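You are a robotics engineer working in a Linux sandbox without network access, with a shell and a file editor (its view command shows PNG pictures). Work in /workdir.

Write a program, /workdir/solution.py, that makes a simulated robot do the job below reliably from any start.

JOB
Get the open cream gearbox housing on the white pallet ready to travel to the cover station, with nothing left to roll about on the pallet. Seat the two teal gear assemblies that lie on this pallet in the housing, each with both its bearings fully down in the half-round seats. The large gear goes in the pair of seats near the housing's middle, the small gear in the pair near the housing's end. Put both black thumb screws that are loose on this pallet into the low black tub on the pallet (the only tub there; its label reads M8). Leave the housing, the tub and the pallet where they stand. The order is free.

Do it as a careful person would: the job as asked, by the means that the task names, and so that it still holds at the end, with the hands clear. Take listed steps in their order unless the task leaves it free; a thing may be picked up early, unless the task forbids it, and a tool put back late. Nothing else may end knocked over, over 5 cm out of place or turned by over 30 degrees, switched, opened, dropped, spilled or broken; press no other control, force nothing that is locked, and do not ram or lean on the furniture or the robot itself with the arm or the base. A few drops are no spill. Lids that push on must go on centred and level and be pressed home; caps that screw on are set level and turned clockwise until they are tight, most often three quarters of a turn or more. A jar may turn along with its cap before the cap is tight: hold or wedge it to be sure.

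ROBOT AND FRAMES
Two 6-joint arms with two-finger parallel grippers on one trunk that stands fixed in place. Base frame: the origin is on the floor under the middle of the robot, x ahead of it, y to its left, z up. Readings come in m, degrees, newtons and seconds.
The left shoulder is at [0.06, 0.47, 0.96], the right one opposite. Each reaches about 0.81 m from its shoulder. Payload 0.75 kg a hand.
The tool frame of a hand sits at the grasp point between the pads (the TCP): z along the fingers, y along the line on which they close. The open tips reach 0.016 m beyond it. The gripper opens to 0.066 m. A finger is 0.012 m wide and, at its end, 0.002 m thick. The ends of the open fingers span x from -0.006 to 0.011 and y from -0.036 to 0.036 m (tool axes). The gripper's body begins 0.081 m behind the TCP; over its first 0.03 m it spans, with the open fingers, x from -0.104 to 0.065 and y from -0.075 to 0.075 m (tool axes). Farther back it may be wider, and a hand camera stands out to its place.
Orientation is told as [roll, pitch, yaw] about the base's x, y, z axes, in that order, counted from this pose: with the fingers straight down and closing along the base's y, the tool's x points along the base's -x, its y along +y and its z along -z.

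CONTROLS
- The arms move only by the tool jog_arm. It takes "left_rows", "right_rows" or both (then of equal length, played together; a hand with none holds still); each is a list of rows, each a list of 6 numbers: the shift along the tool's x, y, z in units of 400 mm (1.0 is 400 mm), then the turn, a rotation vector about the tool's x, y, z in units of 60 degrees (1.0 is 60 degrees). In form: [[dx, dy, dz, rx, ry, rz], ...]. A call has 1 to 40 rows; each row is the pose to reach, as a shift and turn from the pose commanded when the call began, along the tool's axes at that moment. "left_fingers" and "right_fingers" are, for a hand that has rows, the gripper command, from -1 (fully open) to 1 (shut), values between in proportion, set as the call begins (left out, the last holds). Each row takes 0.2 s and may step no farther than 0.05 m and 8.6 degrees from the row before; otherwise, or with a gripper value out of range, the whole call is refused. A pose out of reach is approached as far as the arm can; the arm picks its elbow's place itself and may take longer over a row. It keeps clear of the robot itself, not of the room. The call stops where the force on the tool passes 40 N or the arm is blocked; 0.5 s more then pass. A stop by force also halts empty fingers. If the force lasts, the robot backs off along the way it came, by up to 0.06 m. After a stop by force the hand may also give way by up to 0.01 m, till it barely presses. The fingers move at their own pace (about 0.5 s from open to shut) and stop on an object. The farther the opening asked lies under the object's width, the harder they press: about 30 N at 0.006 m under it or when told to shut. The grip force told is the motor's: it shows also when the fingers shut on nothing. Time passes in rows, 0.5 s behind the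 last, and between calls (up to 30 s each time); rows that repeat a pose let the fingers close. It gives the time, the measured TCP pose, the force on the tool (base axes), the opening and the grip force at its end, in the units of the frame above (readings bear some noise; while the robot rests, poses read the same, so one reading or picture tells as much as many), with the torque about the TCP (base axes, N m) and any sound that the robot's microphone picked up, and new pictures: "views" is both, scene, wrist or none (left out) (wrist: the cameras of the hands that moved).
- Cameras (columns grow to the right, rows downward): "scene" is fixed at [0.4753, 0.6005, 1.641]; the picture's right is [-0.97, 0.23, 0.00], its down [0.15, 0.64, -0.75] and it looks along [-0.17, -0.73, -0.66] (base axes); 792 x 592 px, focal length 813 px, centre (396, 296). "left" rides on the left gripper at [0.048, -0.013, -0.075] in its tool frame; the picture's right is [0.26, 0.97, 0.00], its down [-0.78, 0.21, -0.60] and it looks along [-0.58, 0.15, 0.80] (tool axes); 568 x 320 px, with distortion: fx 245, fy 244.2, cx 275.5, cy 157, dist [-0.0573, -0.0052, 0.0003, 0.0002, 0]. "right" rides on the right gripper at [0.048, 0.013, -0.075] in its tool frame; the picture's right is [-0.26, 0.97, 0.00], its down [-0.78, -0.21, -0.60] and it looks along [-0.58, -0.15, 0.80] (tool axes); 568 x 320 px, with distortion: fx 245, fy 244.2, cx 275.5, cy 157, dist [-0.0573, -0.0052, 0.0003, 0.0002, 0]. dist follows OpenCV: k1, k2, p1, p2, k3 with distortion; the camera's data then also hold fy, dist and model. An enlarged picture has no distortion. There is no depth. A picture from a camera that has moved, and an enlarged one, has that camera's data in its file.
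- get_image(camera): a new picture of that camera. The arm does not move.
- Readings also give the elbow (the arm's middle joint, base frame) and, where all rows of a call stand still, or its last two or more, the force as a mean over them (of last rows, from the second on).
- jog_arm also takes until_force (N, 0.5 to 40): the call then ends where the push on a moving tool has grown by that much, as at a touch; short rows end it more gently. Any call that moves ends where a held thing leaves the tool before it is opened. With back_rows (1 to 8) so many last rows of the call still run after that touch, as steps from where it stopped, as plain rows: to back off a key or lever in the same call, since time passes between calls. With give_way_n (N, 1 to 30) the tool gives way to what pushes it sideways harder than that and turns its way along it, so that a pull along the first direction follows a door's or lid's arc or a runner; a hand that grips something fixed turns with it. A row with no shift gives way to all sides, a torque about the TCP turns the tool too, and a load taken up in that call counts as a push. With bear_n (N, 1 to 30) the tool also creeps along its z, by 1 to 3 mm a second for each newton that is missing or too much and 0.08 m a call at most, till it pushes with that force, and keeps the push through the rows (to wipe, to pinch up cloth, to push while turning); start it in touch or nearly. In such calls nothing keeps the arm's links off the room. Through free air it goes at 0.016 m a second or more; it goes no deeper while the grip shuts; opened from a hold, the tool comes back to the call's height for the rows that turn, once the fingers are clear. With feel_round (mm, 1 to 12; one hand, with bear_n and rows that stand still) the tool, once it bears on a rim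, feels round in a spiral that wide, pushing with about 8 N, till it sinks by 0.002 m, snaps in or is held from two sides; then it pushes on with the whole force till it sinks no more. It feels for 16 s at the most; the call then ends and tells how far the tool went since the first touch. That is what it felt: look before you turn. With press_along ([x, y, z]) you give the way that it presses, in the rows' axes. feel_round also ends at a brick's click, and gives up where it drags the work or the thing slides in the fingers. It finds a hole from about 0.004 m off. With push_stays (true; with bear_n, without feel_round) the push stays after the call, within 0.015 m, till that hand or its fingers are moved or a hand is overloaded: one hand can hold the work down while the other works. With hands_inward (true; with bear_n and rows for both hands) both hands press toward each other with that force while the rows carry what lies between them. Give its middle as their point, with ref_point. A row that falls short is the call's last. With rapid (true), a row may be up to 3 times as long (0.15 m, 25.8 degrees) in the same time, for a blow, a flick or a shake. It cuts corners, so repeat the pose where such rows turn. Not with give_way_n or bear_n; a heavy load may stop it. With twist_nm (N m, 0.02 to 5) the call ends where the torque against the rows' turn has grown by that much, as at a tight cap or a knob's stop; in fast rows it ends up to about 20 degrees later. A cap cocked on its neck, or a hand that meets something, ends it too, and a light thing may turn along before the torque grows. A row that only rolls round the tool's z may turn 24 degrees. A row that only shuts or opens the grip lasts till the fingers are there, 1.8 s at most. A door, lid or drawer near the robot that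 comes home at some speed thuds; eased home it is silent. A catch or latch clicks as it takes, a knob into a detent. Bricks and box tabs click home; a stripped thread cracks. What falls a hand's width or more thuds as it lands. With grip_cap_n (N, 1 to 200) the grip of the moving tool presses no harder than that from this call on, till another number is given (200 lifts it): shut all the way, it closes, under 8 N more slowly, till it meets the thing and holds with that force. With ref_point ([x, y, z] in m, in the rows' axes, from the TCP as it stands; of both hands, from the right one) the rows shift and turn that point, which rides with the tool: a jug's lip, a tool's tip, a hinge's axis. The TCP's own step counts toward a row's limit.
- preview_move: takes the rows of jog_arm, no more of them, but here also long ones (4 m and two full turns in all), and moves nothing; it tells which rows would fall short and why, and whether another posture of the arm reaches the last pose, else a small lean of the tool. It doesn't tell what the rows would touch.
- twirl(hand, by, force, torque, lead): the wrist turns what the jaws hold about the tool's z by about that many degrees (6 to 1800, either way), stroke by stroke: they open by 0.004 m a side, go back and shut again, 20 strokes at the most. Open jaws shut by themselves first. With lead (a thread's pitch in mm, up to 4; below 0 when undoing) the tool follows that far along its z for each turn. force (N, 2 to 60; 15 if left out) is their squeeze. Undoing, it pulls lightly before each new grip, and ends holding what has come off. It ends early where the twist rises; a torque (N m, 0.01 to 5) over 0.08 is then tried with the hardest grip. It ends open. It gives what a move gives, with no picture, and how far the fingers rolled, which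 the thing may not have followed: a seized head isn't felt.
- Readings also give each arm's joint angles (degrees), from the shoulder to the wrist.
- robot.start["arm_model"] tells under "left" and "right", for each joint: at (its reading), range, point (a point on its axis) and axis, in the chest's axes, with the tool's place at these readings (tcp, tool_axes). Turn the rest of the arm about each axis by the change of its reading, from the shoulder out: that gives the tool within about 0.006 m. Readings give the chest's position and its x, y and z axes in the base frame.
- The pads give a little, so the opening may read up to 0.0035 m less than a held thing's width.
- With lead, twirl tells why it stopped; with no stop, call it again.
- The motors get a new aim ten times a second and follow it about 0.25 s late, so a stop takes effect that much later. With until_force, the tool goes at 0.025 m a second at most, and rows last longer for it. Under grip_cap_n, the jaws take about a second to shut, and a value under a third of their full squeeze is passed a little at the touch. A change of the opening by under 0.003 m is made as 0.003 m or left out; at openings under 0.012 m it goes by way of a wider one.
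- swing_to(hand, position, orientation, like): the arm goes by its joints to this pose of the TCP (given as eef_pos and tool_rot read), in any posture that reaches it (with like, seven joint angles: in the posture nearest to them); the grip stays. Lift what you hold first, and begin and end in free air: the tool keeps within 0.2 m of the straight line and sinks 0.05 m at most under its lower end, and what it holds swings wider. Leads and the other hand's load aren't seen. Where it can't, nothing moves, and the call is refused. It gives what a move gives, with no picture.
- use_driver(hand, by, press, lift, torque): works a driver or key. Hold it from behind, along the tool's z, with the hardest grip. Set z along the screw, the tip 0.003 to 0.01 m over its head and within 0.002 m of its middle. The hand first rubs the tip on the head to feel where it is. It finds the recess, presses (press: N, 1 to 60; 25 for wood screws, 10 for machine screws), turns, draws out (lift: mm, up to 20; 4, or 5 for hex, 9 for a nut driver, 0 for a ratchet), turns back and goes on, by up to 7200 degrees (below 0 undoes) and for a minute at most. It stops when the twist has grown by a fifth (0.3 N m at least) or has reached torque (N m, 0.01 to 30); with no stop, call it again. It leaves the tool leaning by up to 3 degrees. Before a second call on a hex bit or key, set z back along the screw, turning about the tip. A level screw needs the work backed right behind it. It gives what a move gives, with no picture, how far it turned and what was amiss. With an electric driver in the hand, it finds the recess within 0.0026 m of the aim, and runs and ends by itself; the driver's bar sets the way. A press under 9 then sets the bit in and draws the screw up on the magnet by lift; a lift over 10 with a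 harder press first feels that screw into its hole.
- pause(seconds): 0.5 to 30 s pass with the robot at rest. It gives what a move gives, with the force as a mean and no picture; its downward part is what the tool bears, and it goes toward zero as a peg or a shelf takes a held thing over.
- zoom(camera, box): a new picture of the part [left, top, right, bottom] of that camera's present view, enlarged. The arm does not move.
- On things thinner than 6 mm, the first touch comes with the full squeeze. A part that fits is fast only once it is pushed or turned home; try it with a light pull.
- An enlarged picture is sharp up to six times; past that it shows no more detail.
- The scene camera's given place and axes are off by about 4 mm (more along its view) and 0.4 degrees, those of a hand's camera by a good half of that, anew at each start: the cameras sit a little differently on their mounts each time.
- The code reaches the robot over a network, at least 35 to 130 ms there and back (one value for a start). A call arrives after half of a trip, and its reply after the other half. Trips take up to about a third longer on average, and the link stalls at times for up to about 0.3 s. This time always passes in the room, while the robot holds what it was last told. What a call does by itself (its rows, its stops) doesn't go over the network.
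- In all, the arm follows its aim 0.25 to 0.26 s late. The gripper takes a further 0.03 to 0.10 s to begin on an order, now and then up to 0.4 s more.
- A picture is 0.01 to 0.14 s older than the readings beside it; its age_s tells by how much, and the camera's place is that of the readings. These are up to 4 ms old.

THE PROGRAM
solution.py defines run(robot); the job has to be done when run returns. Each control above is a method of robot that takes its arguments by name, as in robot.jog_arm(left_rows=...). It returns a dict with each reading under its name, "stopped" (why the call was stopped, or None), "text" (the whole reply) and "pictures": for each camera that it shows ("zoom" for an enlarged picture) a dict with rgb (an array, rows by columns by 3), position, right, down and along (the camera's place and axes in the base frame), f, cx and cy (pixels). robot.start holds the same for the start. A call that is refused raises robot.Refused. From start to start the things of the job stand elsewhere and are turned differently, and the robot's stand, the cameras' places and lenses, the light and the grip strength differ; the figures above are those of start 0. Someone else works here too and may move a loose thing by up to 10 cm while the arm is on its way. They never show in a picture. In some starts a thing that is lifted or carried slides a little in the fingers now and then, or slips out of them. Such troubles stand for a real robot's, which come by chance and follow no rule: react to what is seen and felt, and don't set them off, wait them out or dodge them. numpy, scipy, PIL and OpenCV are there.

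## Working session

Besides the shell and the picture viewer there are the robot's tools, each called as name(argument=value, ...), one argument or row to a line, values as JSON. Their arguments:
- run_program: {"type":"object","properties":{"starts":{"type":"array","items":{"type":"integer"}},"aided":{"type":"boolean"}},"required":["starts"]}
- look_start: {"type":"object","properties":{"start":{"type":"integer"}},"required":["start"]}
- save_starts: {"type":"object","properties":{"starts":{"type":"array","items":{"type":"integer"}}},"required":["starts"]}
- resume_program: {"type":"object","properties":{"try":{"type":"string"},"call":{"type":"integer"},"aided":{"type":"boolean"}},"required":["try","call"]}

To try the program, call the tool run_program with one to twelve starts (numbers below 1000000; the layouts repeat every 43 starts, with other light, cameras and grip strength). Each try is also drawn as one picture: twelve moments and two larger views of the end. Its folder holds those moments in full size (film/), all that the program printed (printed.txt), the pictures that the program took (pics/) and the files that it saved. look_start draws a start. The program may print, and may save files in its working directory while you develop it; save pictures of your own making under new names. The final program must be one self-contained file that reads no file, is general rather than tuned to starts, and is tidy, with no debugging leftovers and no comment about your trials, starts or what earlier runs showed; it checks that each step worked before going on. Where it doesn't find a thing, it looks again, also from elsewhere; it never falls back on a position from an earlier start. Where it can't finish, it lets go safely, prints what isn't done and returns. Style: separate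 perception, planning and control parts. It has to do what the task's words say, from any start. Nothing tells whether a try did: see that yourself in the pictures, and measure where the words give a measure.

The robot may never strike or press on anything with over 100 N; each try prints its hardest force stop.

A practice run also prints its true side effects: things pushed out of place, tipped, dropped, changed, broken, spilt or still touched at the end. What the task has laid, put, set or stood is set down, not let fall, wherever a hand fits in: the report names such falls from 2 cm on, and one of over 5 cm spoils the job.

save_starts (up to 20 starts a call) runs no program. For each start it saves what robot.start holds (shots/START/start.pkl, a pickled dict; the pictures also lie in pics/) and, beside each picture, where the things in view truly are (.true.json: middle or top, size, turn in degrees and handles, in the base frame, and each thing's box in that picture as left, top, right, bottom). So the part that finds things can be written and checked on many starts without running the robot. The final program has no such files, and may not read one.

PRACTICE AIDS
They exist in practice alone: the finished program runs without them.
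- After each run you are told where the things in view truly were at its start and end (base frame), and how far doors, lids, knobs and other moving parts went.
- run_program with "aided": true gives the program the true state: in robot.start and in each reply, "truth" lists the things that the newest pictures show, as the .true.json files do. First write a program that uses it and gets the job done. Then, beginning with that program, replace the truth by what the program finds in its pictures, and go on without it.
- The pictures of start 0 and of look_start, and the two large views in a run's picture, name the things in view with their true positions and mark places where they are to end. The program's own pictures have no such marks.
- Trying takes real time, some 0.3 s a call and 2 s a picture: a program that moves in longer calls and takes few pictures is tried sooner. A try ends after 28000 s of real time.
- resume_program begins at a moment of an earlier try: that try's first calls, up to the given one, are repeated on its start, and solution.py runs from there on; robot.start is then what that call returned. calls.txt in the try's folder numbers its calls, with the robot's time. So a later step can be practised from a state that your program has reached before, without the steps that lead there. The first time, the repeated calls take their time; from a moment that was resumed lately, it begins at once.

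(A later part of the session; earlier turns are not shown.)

```bash
cd /workdir && cat src/e_control.py
```

```text
# ======================================================================================
# Control
# ======================================================================================

class Setback(Exception):
    """A step did not work out. The job takes stock and goes on from there."""


class Friction:
    """How far beyond its goal each joint must be aimed, turning back or forth; refined while moving."""
    USUAL = np.array([[-0.15, -0.7, -0.6, -0.2, -0.4, -0.2], [0.15, 0.8, 0.4, 0.2, 0.15, 0.2]]) * DEG
    STRETCHED = np.array([[0, -7.0, 0, 0, 0, 0], [0, -1.5, 0, 0, 0, 0]]) * DEG  # more for each metre of the upper arm's span
    LEEWAY = np.array([0.7, 1.6, 1.6, 1.2, 1.2, 1.2]) * DEG
    EASING = np.array([0, 0.25, 0.25, 0, 0, 0]) * DEG  # a heavy joint at rest is eased off the brink of slipping by this much

    def __init__(self, arm):
        self.arm, self.learnt = arm, np.zeros((2, 6))
        self.lead, self.run = np.zeros(6), np.zeros(6)

    def usual(self, pose):
        upper, _, hinge, _ = self.arm.links(pose)
        return self.USUAL + self.STRETCHED * dot(np.cross(upper, -Z), hinge)

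    def advance(self, pose, turns):
        """The lead to give the joints after they are asked to turn by this much more."""
        back, forth = self.usual(pose) + self.learnt
        missing = np.where(turns > 0, forth, back) - self.lead
        most = np.where(missing * turns > 0, 10, 0.3) * np.abs(turns)
        self.lead = self.lead + np.clip(missing, -most, most)
        self.lead += np.clip((back + forth) / 2 - self.lead, -self.EASING, self.EASING) * (np.abs(turns) < 0.015 * DEG)
        self.run = np.where(self.run * turns > 0, self.run, 0) + turns
        return self.lead

    def learn(self, pose, lag):
        """Take note of how far the joints came to rest behind their aim; returns what is believable of it."""
        usual, way, asked = self.usual(pose), np.sign(self.run), np.abs(self.run)
        moved = asked - (lag - self.lead) * way
        dragged, stuck = (moved > 0.25 * DEG) & (asked > 0.4 * DEG), (moved < 0.35 * asked) & (asked > 0.08 * DEG)
        lag = np.clip(lag, usual[0] - self.LEEWAY, usual[1] + self.LEEWAY)
        same_way = np.array([way < 0, way > 0])
        surprise = np.sum((lag - usual - self.learnt) * same_way, axis=0)
        self.learnt += surprise * np.where(same_way, 0.7, 0.3) * dragged + surprise * same_way * (stuck & (surprise * way > 0))
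        self.lead, self.run = lag + 0.1 * DEG * way * stuck, np.zeros(6)
        return lag


class Hand:
    """Moves one arm by its readings, and keeps what its fingers hold."""
    PICTURE_BOX = [50, 0, 510, 259]
    ROWS = 24
    LIGHT_JOINTS = [0, 3, 4, 5]  # these bear little weight, so they follow small moves best

    def __init__(self, robot, name):
        self.robot, self.name = robot, name
        self.arm = Arm(name, robot.start["arm_model"][name], np.array(robot.start["chest position"]))
        self.friction = Friction(self.arm)
        self._read(robot.start)
        upright = pose_of(self.reported[:3, 3], DOWN)
        self.aim = upright if norm(difference(upright, self.reported)) < 1.5 * DEG else self.reported
        self.mount = inverse(self.reported) @ camera_pose(robot.start["pictures"][name])
        self.mount_shifts = []
        self.last_view = None
        self.lens = None  # the camera of that view, its pose being in the tool frame
        self.load = None  # the held body, its pose being in the tool frame

    def _read(self, reply):
        axes = Rotation.from_euler("xyz", reply[self.name + "_tool_rot"], degrees=True).as_matrix() @ DOWN
        self.reported = pose_of(reply[self.name + "_eef_pos"], axes)
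        self.gap, self.joints = reply[self.name + "_finger_gap"], list(reply[self.name + "_joint angles"])

    @property
    def tool(self):
        return self.arm.offset.true(self.reported)

    @property
    def held(self):
        return Body(self.load.shape, self.tool @ self.load.pose)

    @property
    def bulk(self):
        return Bulk(self.gap, self.load)

    @property
    def screens(self):
        return self.bulk.screens(self.tool)

    def view(self):
        """A picture from the hand's camera, placed where the fingertips show that camera to sit."""
        view = View.of(self.robot.zoom(camera=self.name, box=self.PICTURE_BOX)["pictures"]["zoom"])
        self.reported = view.pose @ inverse(self.mount)
        if self.load is None and len(self.mount_shifts) < 7:
            fit = fit_near(view, Body(Fingertips(self.gap), self.reported), [], spread_of(3, 0.25), 14)
            if fit.share > 0.75:
                self.mount_shifts.append(apply(inverse(fit.pose), view.eye) - self.mount[:3, 3])
        self.lens = view.at(shifted(self.mount, np.median(self.mount_shifts or [np.zeros(3)], axis=0)))
        self.last_view = view.mount(self.arm.offset, self.reported, self.lens.pose)
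        return view

    def _jog(self, aims, opening):
        """Pass the arm's aim through these poses; False if the arm was stopped."""
        steps = np.reshape([difference(self.aim, aim) for aim in aims], (-1, 2, 3))
        order = {self.name + "_rows": (steps @ self.aim[:3, :3] / [[0.4], [60 * DEG]]).reshape(-1, 6).tolist()}
        if opening is not None:
            order[self.name + "_fingers"] = float(np.clip(1 - 2 * opening / FULL_GAP, -1, 1))
        try:
            reply = self.robot.jog_arm(**order)
        except self.robot.Refused as refusal:
            raise Setback(f"a move was refused ({refusal})") from refusal
        self._read(reply)
        self.aim = aims[-1]
        if reply["stopped"]:
            self.aim, self.friction.lead, self.friction.run = self.reported, np.zeros(6), np.zeros(6)
        if self.load and self.gap < 2 * MM:
            name, self.load = self.load.shape.name, None
            raise Setback(f"the {name} has slipped out of the fingers")
        return not reply["stopped"]

    def confirm_aim(self):
        """Name the arm's aim outright, in free air: rows only ever shift it, and a stop leaves it uncertain."""
        angles = Rotation.from_matrix(self.aim[:3, :3] @ DOWN).as_euler("xyz", degrees=True)
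        self._read(self.robot.swing_to(hand=self.name, position=self.aim[:3, 3].tolist(), orientation=angles.tolist(), like=self.joints))
        self.friction.lead = self.arm.turns(self.reported, self.aim)

    def set_fingers(self, opening):
        self._jog([self.aim], opening)
        self.friction.lead = self.arm.turns(self.reported, self.aim)

    def _follow(self, poses, opening):
        """Pass through poses that lie close together; False if the arm was stopped."""
        previous, aims = self.reported, [self.aim]
        tight = (38 if self.load and self.load.shape is LARGE_GEAR else 26) * MM
        for pose in self.arm.tack(previous, [self.arm.offset.reported(pose) for pose in poses], tight):
            lead = self.friction.advance(pose, self.arm.turns(previous, pose))
            step = difference(aims[-1], self.arm.after(pose, lead))
            count = 1 + int(max(norm(step[:3]) / 0.045, norm(step[3:]) / (7.5 * DEG)))
            aims += [changed(aims[-1], step * (index + 1) / count) for index in range(count)]
            previous = pose
        aims += aims[-1:] * (len(aims) > 4)
        if not all(self._jog(aims[first:first + self.ROWS], opening) for first in range(1, len(aims), self.ROWS)):
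            return False
        lag = self.arm.turns(self.reported, self.aim)
        believable = self.friction.learn(self.reported, lag)
        if np.any(believable != lag):
            self.aim = self.arm.after(self.reported, believable)
        return True

    def go(self, corners, step=8 * MM, opening=None):
        """Move along straight lines. Near full stretch friction reads as force, so a stop there is passed over."""
        path = [pose for start, end in zip([self.tool] + corners, corners) for pose in self.arm.glide(start, end, step)]
        for _ in range(8):
            if self._follow(path, opening):
                return
            if self.arm.spare(self.tool) > 45 * MM:
                break
            ahead = min(1 + np.argmin([remoteness(self.tool, pose) for pose in path]), len(path) - 1)
            path = self.arm.glide(self.tool, path[ahead], step) + path[ahead + 1:]
        raise Setback(f"the {self.name} hand was stopped on its way")

    @property
    def focus(self):
        """The point that matters in the tool frame: the middle of the load, or else between the fingertips."""
        return self.load.position if self.load else TIPS

    def miss(self, goal):
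        return apply(goal, self.focus) - apply(self.tool, self.focus)

    def _light_move(self, change, tolerance):
        """The move of the light joints that comes nearest to a shift and turn of the focus, and its miss in tolerances."""
        light = self.arm.jacobian(self.reported)[:, self.LIGHT_JOINTS]
        effect = carry_over(self.tool[:3, :3] @ self.focus) @ light / tolerance[:, None]
        turns = np.linalg.lstsq(effect, change / tolerance, rcond=None)[0]
        return light @ turns, np.abs(change / tolerance - effect @ turns).max()

    def settle(self, goal, tolerance, tries=4):
        """Correct until the focus is within the tolerance, in mm for each base axis, of its goal."""
        tolerance = np.append(np.array(tolerance) * MM, [1.2 * DEG] * 3)
        for _ in range(tries):
            error = np.append(self.miss(goal), difference(self.tool, goal)[3:])
            if np.all(np.abs(error) < tolerance):
                return
            move, miss = self._light_move(error, tolerance)
            self.go([changed(self.tool, move) if miss < 0.7 else goal])

    def wriggle(self, goal, sway):
        """Go slowly to the goal, swaying along the line between the fingers, so that a load that lands on an edge slides off it."""
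        move, _ = self._light_move(np.append(sway * self.tool[:3, 1], np.zeros(3)), np.repeat([MM, DEG], 3))
        path = zip(self.arm.glide(self.tool, goal, MM), itertools.cycle((0.6, 1, 0, -0.6, -1, 0)))
        self._follow([changed(pose, phase * move) for pose, phase in path] + [goal], None)

    def rise(self, height):
        self.settle(self.arm.raised(self.tool, height), (5, 5, 4), 3)

    def sink(self):
        """Go straight down until the load rests on something."""
        while clearance(apply(self.tool, self.bulk.points), []) > MM:
            level = self.tool[2, 3]
            self.settle(shifted(self.tool, -8 * MM * Z), (5, 5, 4), 2)
            if self.tool[2, 3] > level - 2 * MM:
                return
```

```bash
cd /workdir && cat src/f_job.py
```

```text
# ======================================================================================
# The job
# ======================================================================================

SAG = 0.25 * DEG  # about what the weight of a gear may bend a joint by


class Job:
    """Takes stock of the pallet, moves one thing, and so on until nothing is left to do."""
    MOST_STEPS = 14
    MOST_VANTAGES = 6

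    def __init__(self, robot):
        self.robot, self.world = robot, World()
        self.hands = [Hand(robot, name) for name in ("left", "right")]
        self.last_look = {hand: hand.reported for hand in self.hands}
        self.scene_offset = Offset()
        for offset in [self.scene_offset] + [hand.arm.offset for hand in self.hands]:
            self.world.belief.add(offset, offset.PRIOR)
        self.upset = False  # whether a setback may have left something fallen over

    # ---- Looking

    def look(self, hand, sag=0.0):
        """Look through the hand's camera; returns the things seen, with the hand's load if it shows."""
        view, seen = hand.view(), []
        self.world.belief.loosen([hand.arm.offset], HandOffset.drift(remoteness(self.last_look[hand], hand.reported), sag))
        self.last_look[hand] = hand.reported
        pose = fit_held(view, hand.held, hand.tool, Bulk(hand.gap).screens(hand.tool)) if hand.load else None
        if pose is not None:
            hand.load.pose = inverse(hand.tool) @ pose
            seen.append(hand.load)
        return seen + self.world.observe(view, hand.screens)

    def scene_view(self):
        """A picture from the scene camera, enlarged on the pallet once its place is known."""
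        view = View.of(self.robot.get_image(camera="scene")["pictures"]["scene"])
        if self.world.pallet:
            corners = np.stack(grid((-0.2, 0.2), (-0.185, 0.185), (0.0, 0.07)), axis=1)
            pixels = np.clip(view.project(apply(self.world.pallet.pose, corners)), 0, view.size)
            box = [int(edge) for edge in (*pixels.min(axis=0), *pixels.max(axis=0))]
            view = View.of(self.robot.zoom(camera="scene", box=box)["pictures"]["zoom"])
        return view.mount(self.scene_offset, view.pose, np.eye(4))

    def take_stock(self):
        """Find everything anew with the scene camera, and what that does not show with the hands' cameras."""
        world = self.world
        self.park()
        if world.pallet is None:
            world.locate(self.scene_view(), [])
        world.stir()
        world.doubted = {body for body in world.things if body.shape is not SCREW}
        view = self.scene_view()
        if world.one(HOUSING) in world.observe(view, []):
            world.find_pallet(view, [])
        world.survey(view, [], self.upset)
        if world.screws_in_tub and not world.find(view, [], SCREW):
            world.find(view, [], SCREW, fallen=True)
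        if world.missing():
            self.look_around(view)

    def look_around(self, scene):
        """Look from the places that show most of what has not been seen yet, until nothing is missing."""
        world = self.world
        ground = world.pallet or world.one(HOUSING) or Body(PALLET, pose_of(world.WORKSPACE))
        middle = ground.position * (1, 1, 0) + PALLET_TOP * Z
        spots = middle + PALLET.spots(25 * MM, 8 * MM) + 20 * MM * Z
        weights = np.where(in_sight(scene, spots, world.things), 0.25, 1.0)
        for hand in self.hands:
            self.look(hand)
        for attempt in range(self.MOST_VANTAGES):
            (tool, _), hand = max(((plan_vantage(hand.arm, hand.lens, middle, spots, weights, world.things), hand) for hand in self.hands),
                                  key=lambda option: option[0][1])
            self.park(but=hand)
            self.travel(hand, tool, FULL_GAP)
            self.look(hand)
            world.survey(hand.last_view, hand.screens, self.upset or attempt > 2)
            if not world.missing():
                return
            weights *= np.where(in_sight(hand.last_view, spots, hand.screens + world.things), 0.25, 1.0)

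    def inspect(self, hand, near, bodies):
        """Look at the bodies from above a pose, and if need be from a second place; True if all were seen."""
        tools = plan_viewpoints(hand.arm, hand.lens, hand.bulk, near, bodies, self.world.things)
        for tool in tools[:1] + [tool for tool in tools if remoteness(tool, tools[0]) > 45 * MM][:1]:
            self.travel(hand, tool)
            if set(bodies) <= set(self.look(hand)):
                return True
        return False

    # ---- Moving

    def travel(self, hand, goal, opening=None):
        """An empty hand keeps above where things may have been moved to; a load is carried low."""
        far = norm(hand.miss(goal)) > 70 * MM
        lowest = PALLET_TOP + 0.13 if hand.load is None and norm(hand.miss(goal)[:2]) > 0.15 else 0.0
        points = Bulk(opening or hand.gap, hand.load).points
        corners = plan_route(hand.arm, hand.tool, hand.arm.within_reach(goal), points, self.world.things, lowest)
        hand.go(corners, 22 * MM if far else 9 * MM, opening)

    def park(self, but=None):
        """Draw the hands back, out of each other's way and out of the scene camera's."""
        for hand in self.hands:
            goal = hand.arm.posed(hand.arm.shoulder + [0.16, np.sign(hand.arm.shoulder[1]) * 0.12, 0.17])
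            if hand is not but and norm(hand.miss(goal)) > 30 * MM:
                self.travel(hand, goal)
                hand.confirm_aim()

    # ---- Taking and putting

    def take(self, hand, body):
        def plan(present):
            grip = plan_grip(hand.arm, body, self.world.others(body), present)
            if grip is None:
                raise Setback(f"there is no room to take the {body.shape.name}")
            return grip

        def sight():
            self.world.belief.loosen([body], spread_of((1.5, 1.5, 0), (0, 0, 1)))
            if body not in self.look(hand):
                self.world.remove(body)
                self.world.mirages += [body.position] * (body.shape is SCREW)
                self.world.survey(hand.last_view, hand.screens, fallen=True)
                raise Setback(f"the {body.shape.name} is not where it was")

        grip = plan(None)
        for back in (75 * MM, 35 * MM):
            self.travel(hand, backed(grip.tool, back), grip.opening)
            sight()
            grip = plan(hand.tool)
        if norm(hand.miss(backed(grip.tool, 35 * MM))) > 14 * MM:
            self.travel(hand, backed(grip.tool, 35 * MM), grip.opening)
        hand.go([backed(grip.tool, 7 * MM)], opening=grip.opening)
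        hand.settle(grip.tool, (2, 2, 2.5), 3)
        relative = inverse(body.pose) @ grip.tool
        self.world.belief.loosen([body], spread_of((1.5, 1.5, 0), (0, 0, 1)))
        self.look(hand)
        hand.settle(body.pose @ relative, (2.5, 2.5, 3), 2)
        hand.set_fingers(0)
        self.world.remove(body)
        if not -4.5 * MM < hand.gap - body.shape.grip_width < 1.5 * MM:
            self.let_go(hand, grip.opening)
            raise Setback(f"the fingers did not shut squarely on the {body.shape.name}")
        hand.load = Body(body.shape, inverse(hand.tool) @ body.pose @ relative @ grip.hold)
        self.look(hand)
        hand.rise(28 * MM)
        self.look(hand, SAG * (body.shape in GEARS))

    def let_go(self, hand, opening):
        hand.load = None
        hand.set_fingers(opening)
        hand.rise(14 * MM)

    def plan_rest(self, hand, place, present=None):
        rest = place.plan(hand.arm, hand.load.shape, hand.load.pose, self.world.things, present)
        if rest is None:
            raise Setback(f"there is no room to set the {hand.load.shape.name} down")
        return rest

    def arrived(self, hand, berth, above):
        """Whether the load is seen to be in the berth, or no higher than this above it."""
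        self.world.stir()
        seen = self.look(hand)
        return (hand.load in seen or hand.load.shape is SCREW) and berth.holds(hand.held, 7 * MM, above)

    def lower(self, hand, berth, rest):
        """Bring the load down into the berth, checking half way that it has not caught; True if it got there."""
        hand.settle(shifted(rest, 30 * MM * Z), (0.8, 2, 3), 5)
        hand.wriggle(shifted(rest, 10 * MM * Z), 2.5 * MM)
        if not self.arrived(hand, berth, 18 * MM):
            return False
        hand.settle(shifted(rest, berth.pose[:3, 3] - apply(rest, hand.focus)), (2, 2, 2.5), 3)
        return self.arrived(hand, berth, 5 * MM)

    def set_down(self, hand, berth):
        shape, rest = hand.load.shape, self.plan_rest(hand, berth)
        for _ in range(4):
            self.travel(hand, hand.arm.raised(rest.tool, 40 * MM))
            self.look(hand)
            rest = self.plan_rest(hand, berth, hand.tool)
            if self.lower(hand, berth, rest.tool):
                break
            hand.rise(40 * MM + berth.pose[2, 3] - hand.held.position[2])
            self.look(hand)
            rest = self.plan_rest(hand, berth, hand.tool)
            self.inspect(hand, rest.tool, [berth.anchor])
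        else:
            raise Setback(f"the {shape.name} would not go down")
        body = hand.held
        self.world.add(body, spread_of(4, 4))
        self.let_go(hand, rest.opening)
        self.travel(hand, backed(hand.tool, 30 * MM))
        hand.set_fingers(FULL_GAP)
        self.look(hand, SAG * (shape in GEARS))
        self.inspect(hand, rest.tool, [body, berth.anchor])

    def put_in_tub(self, hand, floor):
        rest = self.plan_rest(hand, floor, hand.tool)
        self.travel(hand, hand.arm.raised(rest.tool, 35 * MM))
        self.look(hand)
        rest = self.plan_rest(hand, floor, hand.tool)
        hand.go([hand.arm.raised(rest.tool, 12 * MM)])
        hand.settle(rest.tool, (3, 3, 3), 3)
        if not TUB.contains(apply(inverse(floor.anchor.pose), hand.held.position - 12 * MM * Z)):
            raise Setback("the thumb screw did not get into the tub")
        self.let_go(hand, rest.opening)
        self.world.screws_in_tub += 1
        self.travel(hand, backed(hand.tool, 40 * MM))

    def put(self, hand, place):
        for _ in range(2):
            if self.inspect(hand, self.plan_rest(hand, place).tool, [place.anchor]):
                (self.set_down if isinstance(place, Berth) else self.put_in_tub)(hand, place)
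                return
            self.world.doubted.add(place.anchor)
            self.world.survey(self.scene_view(), [], fallen=False)
            self.world.survey(hand.last_view, hand.screens, fallen=False)
        raise Setback(f"the {place.anchor.shape.name} is not where it was")

    def put_back(self, hand, berth):
        """Set the load down where it came from or, failing that, straight below the hand."""
        try:
            self.set_down(hand, berth)
        except Setback as setback:
            self.note(setback)
        if hand.load:
            try:
                hand.sink()
            finally:
                self.let_go(hand, hand.gap + 14 * MM)

    def carry_out(self, transfer):
        hand = next(hand for hand in self.hands if hand.arm is transfer.arm)
        self.park(but=hand)
        try:
            self.take(hand, transfer.body)
            self.put(hand, transfer.place)
        except Setback as setback:
            self.note(setback)
            hand.arm.setbacks[transfer.body.shape] += 1
            if hand.load:
                self.put_back(hand, berth_at(transfer.body.pose, self.world.one(HOUSING)))
            else:
                hand.rise(40 * MM)

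    def note(self, setback):
        print(f"Setback: {setback}.")
        self.upset = True

    # ---- What is left to do

    def loose_gears(self):
        housing = self.world.one(HOUSING)
        return [gear for shape in GEARS for gear in self.world.all(shape) if not seat_of(housing, shape).holds(gear)]

    def next_transfer(self):
        """Screws come first, while one that falls into the housing can still be fetched out."""
        arms, world = [hand.arm for hand in self.hands], self.world
        housing, tub = world.one(HOUSING), world.one(TUB)
        if not (housing and world.pallet):
            return None
        transfers = [plan_transfer(arms, screw, Floor(tub), screw_stands(world.pallet, housing, world.others(screw)), world.others(screw))
                     for screw in world.all(SCREW) if tub]
        if not any(transfer.cost < 80 for transfer in transfers):
            transfers += plan_seating(arms, housing, self.loose_gears(), world.things)
        return min((transfer for transfer in transfers if np.isfinite(transfer.cost)), key=lambda transfer: transfer.cost, default=None)

    def undone(self):
        world = self.world
        return ([f"a {shape.name} was not found" for shape in world.missing()]
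                + [f"the {gear.shape.name} is not in its seats" for gear in (self.loose_gears() if world.one(HOUSING) else [])]
                + ["a thumb screw is not in the tub" for _ in world.all(SCREW)])

    def work(self):
        for steps_left in range(self.MOST_STEPS, -1, -1):
            try:
                self.take_stock()
                transfer = self.next_transfer() if steps_left else None
                if transfer is None:
                    self.park()
                    break
                self.carry_out(transfer)
            except Setback as setback:
                self.note(setback)
        print("Not done: " + "; ".join(self.undone()) + "." if self.undone() else "Both gears are seated, and both screws are in the tub.")


def run(robot):
    Job(robot).work()
```

```bash
cd /workdir && cat dev/log.py dev/aid.py dev/build.py dev/u6.py dev/ed.py && ls runs && cat src/a_geometry.py
```

```text
# ---------------- dev logging
import pickle, time
np.set_printoptions(precision=1,suppress=True,linewidth=200)
S6=np.array([1000]*3+[1/DEG]*3); REC=[]; MOVES=[]; ST={'n':0,'truth':{},'t':0,'calls':0,'pic':0}
def P(*a):
    with open('log.txt','a') as f: print(*a,file=f)
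_print=print
def print(*a,**k):
    _print(*a,**k)
    if 'file' not in k: P('!!',*a)
def _wrap(cls,name,after=None,before=None):
    f=getattr(cls,name)
    def g(self,*a,**k):
        b=before(self,*a,**k) if before else None
        r=f(self,*a,**k)
        if after: after(self,r,b,*a,**k)
        return r
    setattr(cls,name,g)
def _rd(self,r,b,reply):
    ST['t']=reply['time_s']; ST['reply']=reply; ST['calls']+=1
    if reply.get('stopped'): P('  STOP',reply['stopped'][11:18],reply['stopped'][31:90].replace('the force on the tool passed its limit','force')[:30],'spare %.0f'%(1000*self.arm.spare(self.tool)) if hasattr(self,'reported') else ''); open('stop.txt','a').write(reply['text']+'\n\n')
    if ST['t']>1000: raise RuntimeError('dev time cap')
_wrap(Hand,'_read',_rd)
def _mv(self,r,b,poses,opening):
    MOVES.append((self.name,b[0],self.arm.offset.reported(poses[-1]),self.reported,b[1],self.aim,self.friction.learnt.copy(),len(poses),self.load and self.load.shape.name,r,np.append(ST['reply'][self.name+'_ft_force'],ST['reply'][self.name+'_torque'])))
    P('  mv%3d'%len(poses),'miss',-self.miss(poses[-1])*1000,'%.1fdeg'%(norm(difference(self.tool,poses[-1])[3:])/DEG),'|F|%2.0f'%norm(np.array(ST['reply'][self.name+'_ft_force'])),'sp%.0f'%(1000*self.arm.spare(self.tool)),'gap %.1f'%(self.gap*1000))
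_wrap(Hand,'_follow',_mv,lambda self,*a:(self.reported,self.aim))
def _st(self,r,b,goal,tol,*a):
    if min(tol)<3: P('  settled',-self.miss(goal)*1000,tol)
_wrap(Hand,'settle',_st)
def _vw(self,r,b): ST['view']=r; ST['fits']=[]
_wrap(Hand,'view',_vw)
_conv=convincing
def convincing(fit,body,cov):
    r=_conv(fit,body,cov)
    if fit is not None and 'fits' in ST: ST['fits'].append((body,fit,r,difference(body.pose,fit.pose)))
    return r
def annotate(v,bodies,screens,text,scale=1.5):
    im=cv2.resize(v.rgb[...,::-1],None,fx=scale,fy=scale)
    for b in bodies:
        e=visible_edges(v,b,screens+[o for o in bodies if o is not b])
        if len(e):
            px,n,off,st=match_edges(v,b.pose,e,2)
            for p,o,t in zip(px,off,st):
                if abs(p).max()<5000: cv2.circle(im,tuple(int(x) for x in ((p+.5)*scale-.5)*16),16,(0,200,0) if t>.25 and abs(o)<1 else (0,0,255),-1,cv2.LINE_AA,4)
    cv2.putText(im,'%d %s'%(ST['n'],text),(4,18),0,.6,(0,255,255),2); cv2.imwrite('v%02d.jpg'%ST['n'],im); ST['n']+=1
def _lk(self,seen,b,hand,*a,**k):
    v=ST['view']; last={}
    for body,fit,ok,d in ST['fits']:
        key=body if body in self.world.things else 'load'
        if key!='load' or key not in last or (ok,fit.evidence)>(last[key][2],last[key][1].evidence): last[key]=(body,fit,ok,d)
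        ST['swung']=sum(b not in self.world.things for b,*_ in ST['fits'])>1
    msg=' | '.join('%s%s%s %.2f/%d %s'%('' if ok else '-','*'*(key=='load')*(1+ST['swung']),body.shape.name[:5],fit.share,fit.count,d[:3]*1000) for key,(body,fit,ok,d) in last.items())
    tr=''
    if hand.load and hand.load.shape in GEARS and ST.get('truth'):
        T={x.shape:x for x in _bodies(ST['truth'])}
        if HOUSING in T: ST['H']=T[HOUSING]
        if hand.load.shape in T and 'H' in ST: tr='err %s'%((apply(inverse(self.world.one(HOUSING).pose),hand.held.position)-apply(inverse(T.get(HOUSING,ST['H']).pose),T[hand.load.shape].position))*1000)
    P('look',ST['n'],'t%.0f'%ST['t'],msg,' off',difference(hand.reported,hand.tool)*S6,tr,'%.1fs'%(time.process_time()-b))
    REC.append(dict(n=ST['n'],hand=hand.name,reported=hand.reported,gap=hand.gap,offset=hand.arm.offset.values.copy(),cov=self.world.belief.covariance[self.world.belief.slot(hand.arm.offset)][:,self.world.belief.slot(hand.arm.offset)],
        load=hand.load and (hand.load.shape.name,hand.load.pose),things=[(t.shape.name,t.pose,t in seen) for t in self.world.things],cam=v.pose,rgb=cv2.imencode('.png',v.rgb)[1],focal=v.focal,centre=v.centre))
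    annotate(v,self.world.things+([hand.held] if hand.load else []),Bulk(hand.gap).screens(hand.tool),ST.get('step',''))
_wrap(Job,'look',_lk,lambda *a,**k:time.process_time())
def _step(name):
    def f(self,hand,what,*a):
        ST['step']=name+' '+(hand.load or what).shape.name; P('==',ST['step'],hand.name,'t%.0f'%ST['t'])
    _wrap(Job,name,None,f)
for _n in('take','put','set_down','put_back'): _step(_n)
def _pr(self,g,b,hand,place,*a):
    P('  rest %.1f'%g.cost,hand.arm.attitude(g.tool)[3:]/DEG,(g.tool@g.hold)[:3,3]*1000,'sp%.0f'%(1000*hand.arm.spare(g.tool)),place.misses(hand.held).ravel()*1000 if isinstance(place,Berth) else '')
_wrap(Job,'plan_rest',_pr)
def _hl(self,r,b,body,aside=.005,above=.004):
    m=self.misses(body)
    if abs(m).max()<.04 and aside<.02: P('  bearings',body.shape.name[:5],m.ravel()*1000,r)
_wrap(Berth,'holds',_hl)
def _fd(self,r,b,view,screens,shape,fallen=False):
    R=ST.pop('found',[]); P('find',shape.name,'fallen'*fallen,r,' '.join('%.2f/%d'%(f.share,f.count) for _,f in R[:3]),self.things[-1].position*1000 if r else '','%.1fs'%(time.process_time()-b))
_wrap(World,'find',_fd,lambda *a,**k:time.process_time())
_search=search
def search(*a):
    ST['found']=_search(*a); return ST['found']
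def _sv(self,r,b): ST['scene']=r; ST['fits']=[]
_wrap(Job,'scene_view',_sv)
def _scene_log(self):
    v=ST.pop('scene',None)
    if v is None: return
    last={body:(fit,ok,d) for body,fit,ok,d in ST['fits']}
    P('scene',ST['n'],'t%.0f'%ST['t'],' | '.join('%s%s %.2f/%d %s'%('' if ok else '-',body.shape.name[:5],fit.share,fit.count,d[:3]*1000) for body,(fit,ok,d) in last.items()),'missing',[s.name for s in self.world.missing()])
    annotate(v,self.world.things+[self.world.pallet]*0,[],'scene',1)
_wrap(Job,'look_around',None,lambda self,*a:(_scene_log(self),ST.update(step='around')))
_wrap(Job,'take_stock',lambda self,r,b:_scene_log(self))
_run=run
def run(robot):
    z=robot.zoom
    def zoom(**k):
        r=z(**k); ST['truth']=r.get('truth'); return r
    robot.zoom=zoom
    try: _run(robot)
    finally:
        pickle.dump((REC,MOVES),open('rec.pkl','wb')); P('end t%.0f calls %d cpu %.0f'%(ST['t'],ST['calls'],time.process_time()))
def _ca(self,r,b): P('  confirm',difference(b,self.reported)*S6,'lag',self.friction.lead/DEG,'t%.1f'%ST['t']); open('swing.txt','a').write(ST['reply']['text'][-300:]+'\n')
if hasattr(Hand,'confirm_aim'): _wrap(Hand,'confirm_aim',_ca,lambda self:self.reported)


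# ---------------- aided survey
def _bodies(things):
    B=[]
    for t in things:
        n=t['name']
        if 'centre' not in t or t['centre'][1]<-.4 or 'yaw' not in t: continue
        c=np.array(t['centre']); y=t['yaw']*DEG
        if n=='gearbox housing': B.append(Body(HOUSING,flat_pose(c+[0,0,.039],y+np.pi)))
        if n=='large gear assembly': B.append(Body(LARGE_GEAR,flat_pose(c,y)))
        if n=='small gear assembly': B.append(Body(SMALL_GEAR,flat_pose(c,y+np.pi)))
        if n=='parts tub': B.append(Body(TUB,flat_pose(c-[0,0,.026],y)))
        if n=='thumb screw':
            B.append(Body(SCREW,pose_of(c+[0,0,.0115],SCREW.rests[0,:3,:3])))
    return B
import glob,sys
def source(extra=()):
    return ''.join(open(f).read() for f in sorted(glob.glob('/workdir/src/*.py'))+list(extra))
if __name__=='__main__':
    open('/workdir/solution.py','w').write(source(sys.argv[1:]))
from lib import *
R,M=pickle.load(open(sys.argv[1]+'/rec.pkl','rb')); h=sys.argv[2]; lo,hi=int(sys.argv[3]),int(sys.argv[4])
np.set_printoptions(precision=2,suppress=True,linewidth=250,formatter={'float':lambda x:'%5.2f'%x})
for i,(n,s,g,e,a0,a1,L,k,load,ok,F) in enumerate(M):
    if n!=h or not lo<=i<hi: continue
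    A=ARMS[n]; u,f,hg,p=A.links(e)
    print(i,'%2d'%k,(load or '-')[:1],'ok ' if ok else 'STP','sp%3.0f'%(1000*A.spare(e)),'ask',A.turns(s,g)[1:3]/DEG,'miss',A.turns(g,e)[:3]/DEG,'lag',A.turns(e,a1)/DEG,'L',L[:,1]/DEG,L[:,2]/DEG,'T %4.1f %4.1f'%(hg@np.cross(u+f,F[:3]),hg@np.cross(f,F[:3])))
def sub(path, old, new):
    s=open(path).read(); assert s.count(old)==1,(path,old[:60],s.count(old)); open(path,'w').write(s.replace(old,new))
def between(path, a, b, new):
    s=open(path).read(); assert s.count(a)==1,(path,a,s.count(a)); i=s.index(a); j=s.index(b,i) if b else len(s); open(path,'w').write(s[:i]+new+s[j:])
A,B,C,D,E,F=['/workdir/src/'+n for n in('a_geometry.py','b_shapes.py','c_perception.py','d_planning.py','e_control.py','f_job.py')]
003_start0
003_start14
003_start4
004_start4
005_start1
005_start10
005_start4
006_start1
007_start4
008_start4
009_start4
009_start7
010_start4
011_start0
011_start13
012_start13
012_start4
013_start13
013_start4
014_start10
014_start12
014_start14
014_start15
014_start17
014_start30
014_start6
014_start9
015_start14
015_start2
015_start4
016_start2
016_start3
017_start2
"""Seat two gear assemblies in the gearbox housing and put two thumb screws into the tub.

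Parts: geometry, shapes, perception, planning, control, and the job itself.
Lengths are in metres; a pose is a 4 x 4 matrix.
"""
import collections
import functools
import itertools

import cv2
import numpy as np
from scipy.linalg import block_diag
from scipy.spatial import ConvexHull
from scipy.spatial.transform import Rotation

# ======================================================================================
# Geometry: these take single vectors and poses as well as stacks of them
# ======================================================================================

MM = 0.001
DEG = np.pi / 180
X, Y, Z = np.eye(3)


def norm(v):
    return np.linalg.norm(v, axis=-1)


def unit(v):
    return np.asarray(v, float) / np.maximum(norm(v), 1e-12)[..., None]


def dot(a, b):
    return np.sum(a * b, axis=-1)


def times(amounts, vectors):
    return np.asarray(amounts)[..., None] * vectors


def grid(*choices):
    """All combinations of the choices, as one array for each."""
    return [values.ravel() for values in np.meshgrid(*choices, indexing="ij")]


def rotation(vector):
    return Rotation.from_rotvec(np.array(vector, float)).as_matrix()


def rotate(matrix, vector):
    return (matrix @ np.asarray(vector)[..., None])[..., 0]


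def pose_of(position=(0, 0, 0), axes=np.eye(3)):
    pose = np.zeros(np.broadcast_shapes(np.shape(position)[:-1], axes.shape[:-2]) + (4, 4))
    pose[..., :3, :3], pose[..., :3, 3], pose[..., 3, 3] = axes, position, 1
    return pose


def flat_pose(position, yaw):
    return pose_of(position, rotation(times(yaw, Z)))


def yaw_of(pose):
    return np.arctan2(pose[..., 1, 0], pose[..., 0, 0])


def axes_from(z, y):
    """Right-handed axes with this z, and y as near to the given one as it can be."""
    z = unit(z)
    y = unit(y - times(dot(z, y), z))
    return np.stack(np.broadcast_arrays(np.cross(y, z), y, z), axis=-1)


def inverse(pose):
    back = np.swapaxes(pose[..., :3, :3], -1, -2)
    return pose_of(-rotate(back, pose[..., :3, 3]), back)


def apply(pose, points):
    """Many points under one pose, or one point under many poses."""
    return np.asarray(points) @ np.swapaxes(pose[..., :3, :3], -1, -2) + pose[..., :3, 3]


def shifted(pose, shift):
    return pose_of(pose[..., :3, 3] + shift, pose[..., :3, :3])


def turned(pose, vector, pivot=None):
    """The pose turned by a rotation vector about a point (left out: about its own origin)."""
    pivot = pose[..., :3, 3] if pivot is None else pivot
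    turn = rotation(vector)
    return pose_of(pivot + rotate(turn, pose[..., :3, 3] - pivot), turn @ pose[..., :3, :3])


def difference(start, end):
    """Shift and rotation vector, six numbers, that take one pose to another."""
    return np.append(end[:3, 3] - start[:3, 3], Rotation.from_matrix(end[:3, :3] @ start[:3, :3].T).as_rotvec())


def remoteness(start, end):
    """The distance between two poses, a turn counting as the way that it moves the hand."""
    change = difference(start, end)
    return np.hypot(norm(change[:3]), 0.2 * norm(change[3:]))


def changed(pose, change, pivot=None):
    return shifted(turned(pose, change[..., 3:], pivot), change[..., :3])


def carry_over(lever):
    """The matrix that turns a small shift and turn at one point into those at a point this far from it."""
    return np.block([[np.eye(3), np.cross(lever, np.eye(3))], [np.zeros((3, 3)), np.eye(3)]])


def turn_onto(a, b):
    """The shortest rotation vector that takes direction a to direction b."""
    axis = np.cross(unit(a), unit(b))
    return times(np.arctan2(norm(axis), dot(unit(a), unit(b))), unit(axis))
```

```bash
cd /workdir && ls runs/016_start2 runs/016_start3 runs/017_start2 | head -80; grep -n "take\|Setback\|STOP" runs/016_start2/log.txt | head -80
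```

```text
runs/016_start2:
calls.txt
film
film.png
log.txt
pics
printed.txt
rec.pkl
solution.py
stop.txt
v00.jpg
v01.jpg
v02.jpg
v03.jpg
v04.jpg
v05.jpg
v06.jpg
v07.jpg
v08.jpg
v09.jpg
v10.jpg
v11.jpg
v12.jpg
v13.jpg
v14.jpg
v15.jpg
v16.jpg
v17.jpg
v18.jpg
v19.jpg
v20.jpg
v21.jpg
v22.jpg
v23.jpg
v24.jpg
v25.jpg
v26.jpg
v27.jpg
v28.jpg
v29.jpg
v30.jpg
v31.jpg
v32.jpg
v33.jpg
v34.jpg
v35.jpg
v36.jpg
v37.jpg
v38.jpg
v39.jpg
v40.jpg
v41.jpg
v42.jpg
v43.jpg
v44.jpg
v45.jpg
v46.jpg
v47.jpg
v48.jpg
v49.jpg
v50.jpg
v51.jpg
v52.jpg
v53.jpg
v54.jpg
v55.jpg
v56.jpg
v57.jpg
v58.jpg
v59.jpg
v60.jpg
v61.jpg
v62.jpg
v63.jpg
v64.jpg
v65.jpg
v66.jpg
v67.jpg
v68.jpg
v69.jpg
37:== take thumb screw right t112
67:== take thumb screw right t170
96:== take small gear left t232
141:== take small gear right t288
185:== take large gear left t343
196:  STOP row 4 ( he force on the tool passed it spare 24
198:  STOP row 4 ( he force on the tool passed it spare 26
200:  STOP row 6 ( he force on the tool passed it spare 24
202:  STOP row 4 ( he force on the tool passed it spare 26
204:  STOP row 6 ( he force on the tool passed it spare 23
206:  STOP row 3 ( he force on the tool passed it spare 23
208:  STOP row 4 ( he force on the tool passed it spare 25
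211:  STOP row 2 ( he force on the tool passed it spare 23
213:  STOP row 3 ( he force on the tool passed it spare 23
215:  STOP row 3 ( he force on the tool passed it spare 25
217:  STOP row 5 ( he force on the tool passed it spare 23
219:  STOP row 4 ( he force on the tool passed it spare 24
221:  STOP row 5 ( he force on the tool passed it spare 23
223:  STOP row 3 ( he force on the tool passed it spare 27
229:  STOP row 2 ( he force on the tool passed it spare 23
231:  STOP row 3 ( he force on the tool passed it spare 24
233:  STOP row 3 ( he force on the tool passed it spare 26
235:  STOP row 3 ( he force on the tool passed it spare 28
237:  STOP row 4 ( he force on the tool passed it spare 28
239:  STOP row 3 ( he force on the tool passed it spare 28
241:  STOP row 3 ( he force on the tool passed it spare 29
243:  STOP row 3 ( he force on the tool passed it spare 29
245:!! Setback: the left hand was stopped on its way.
248:!! Setback: there is no room to set the large gear down.
260:== take large gear left t409
273:  STOP row 2 ( he force on the tool passed it spare 27
280:  STOP row 3 ( he force on the tool passed it spare 29
282:  STOP row 4 ( he force on the tool passed it spare 29
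284:  STOP row 3 ( he force on the tool passed it spare 33
286:  STOP row 5 ( he force on the tool passed it spare 29
288:  STOP row 3 ( he force on the tool passed it spare 30
290:  STOP row 4 ( he force on the tool passed it spare 30
292:  STOP row 4 ( he force on the tool passed it spare 31
```

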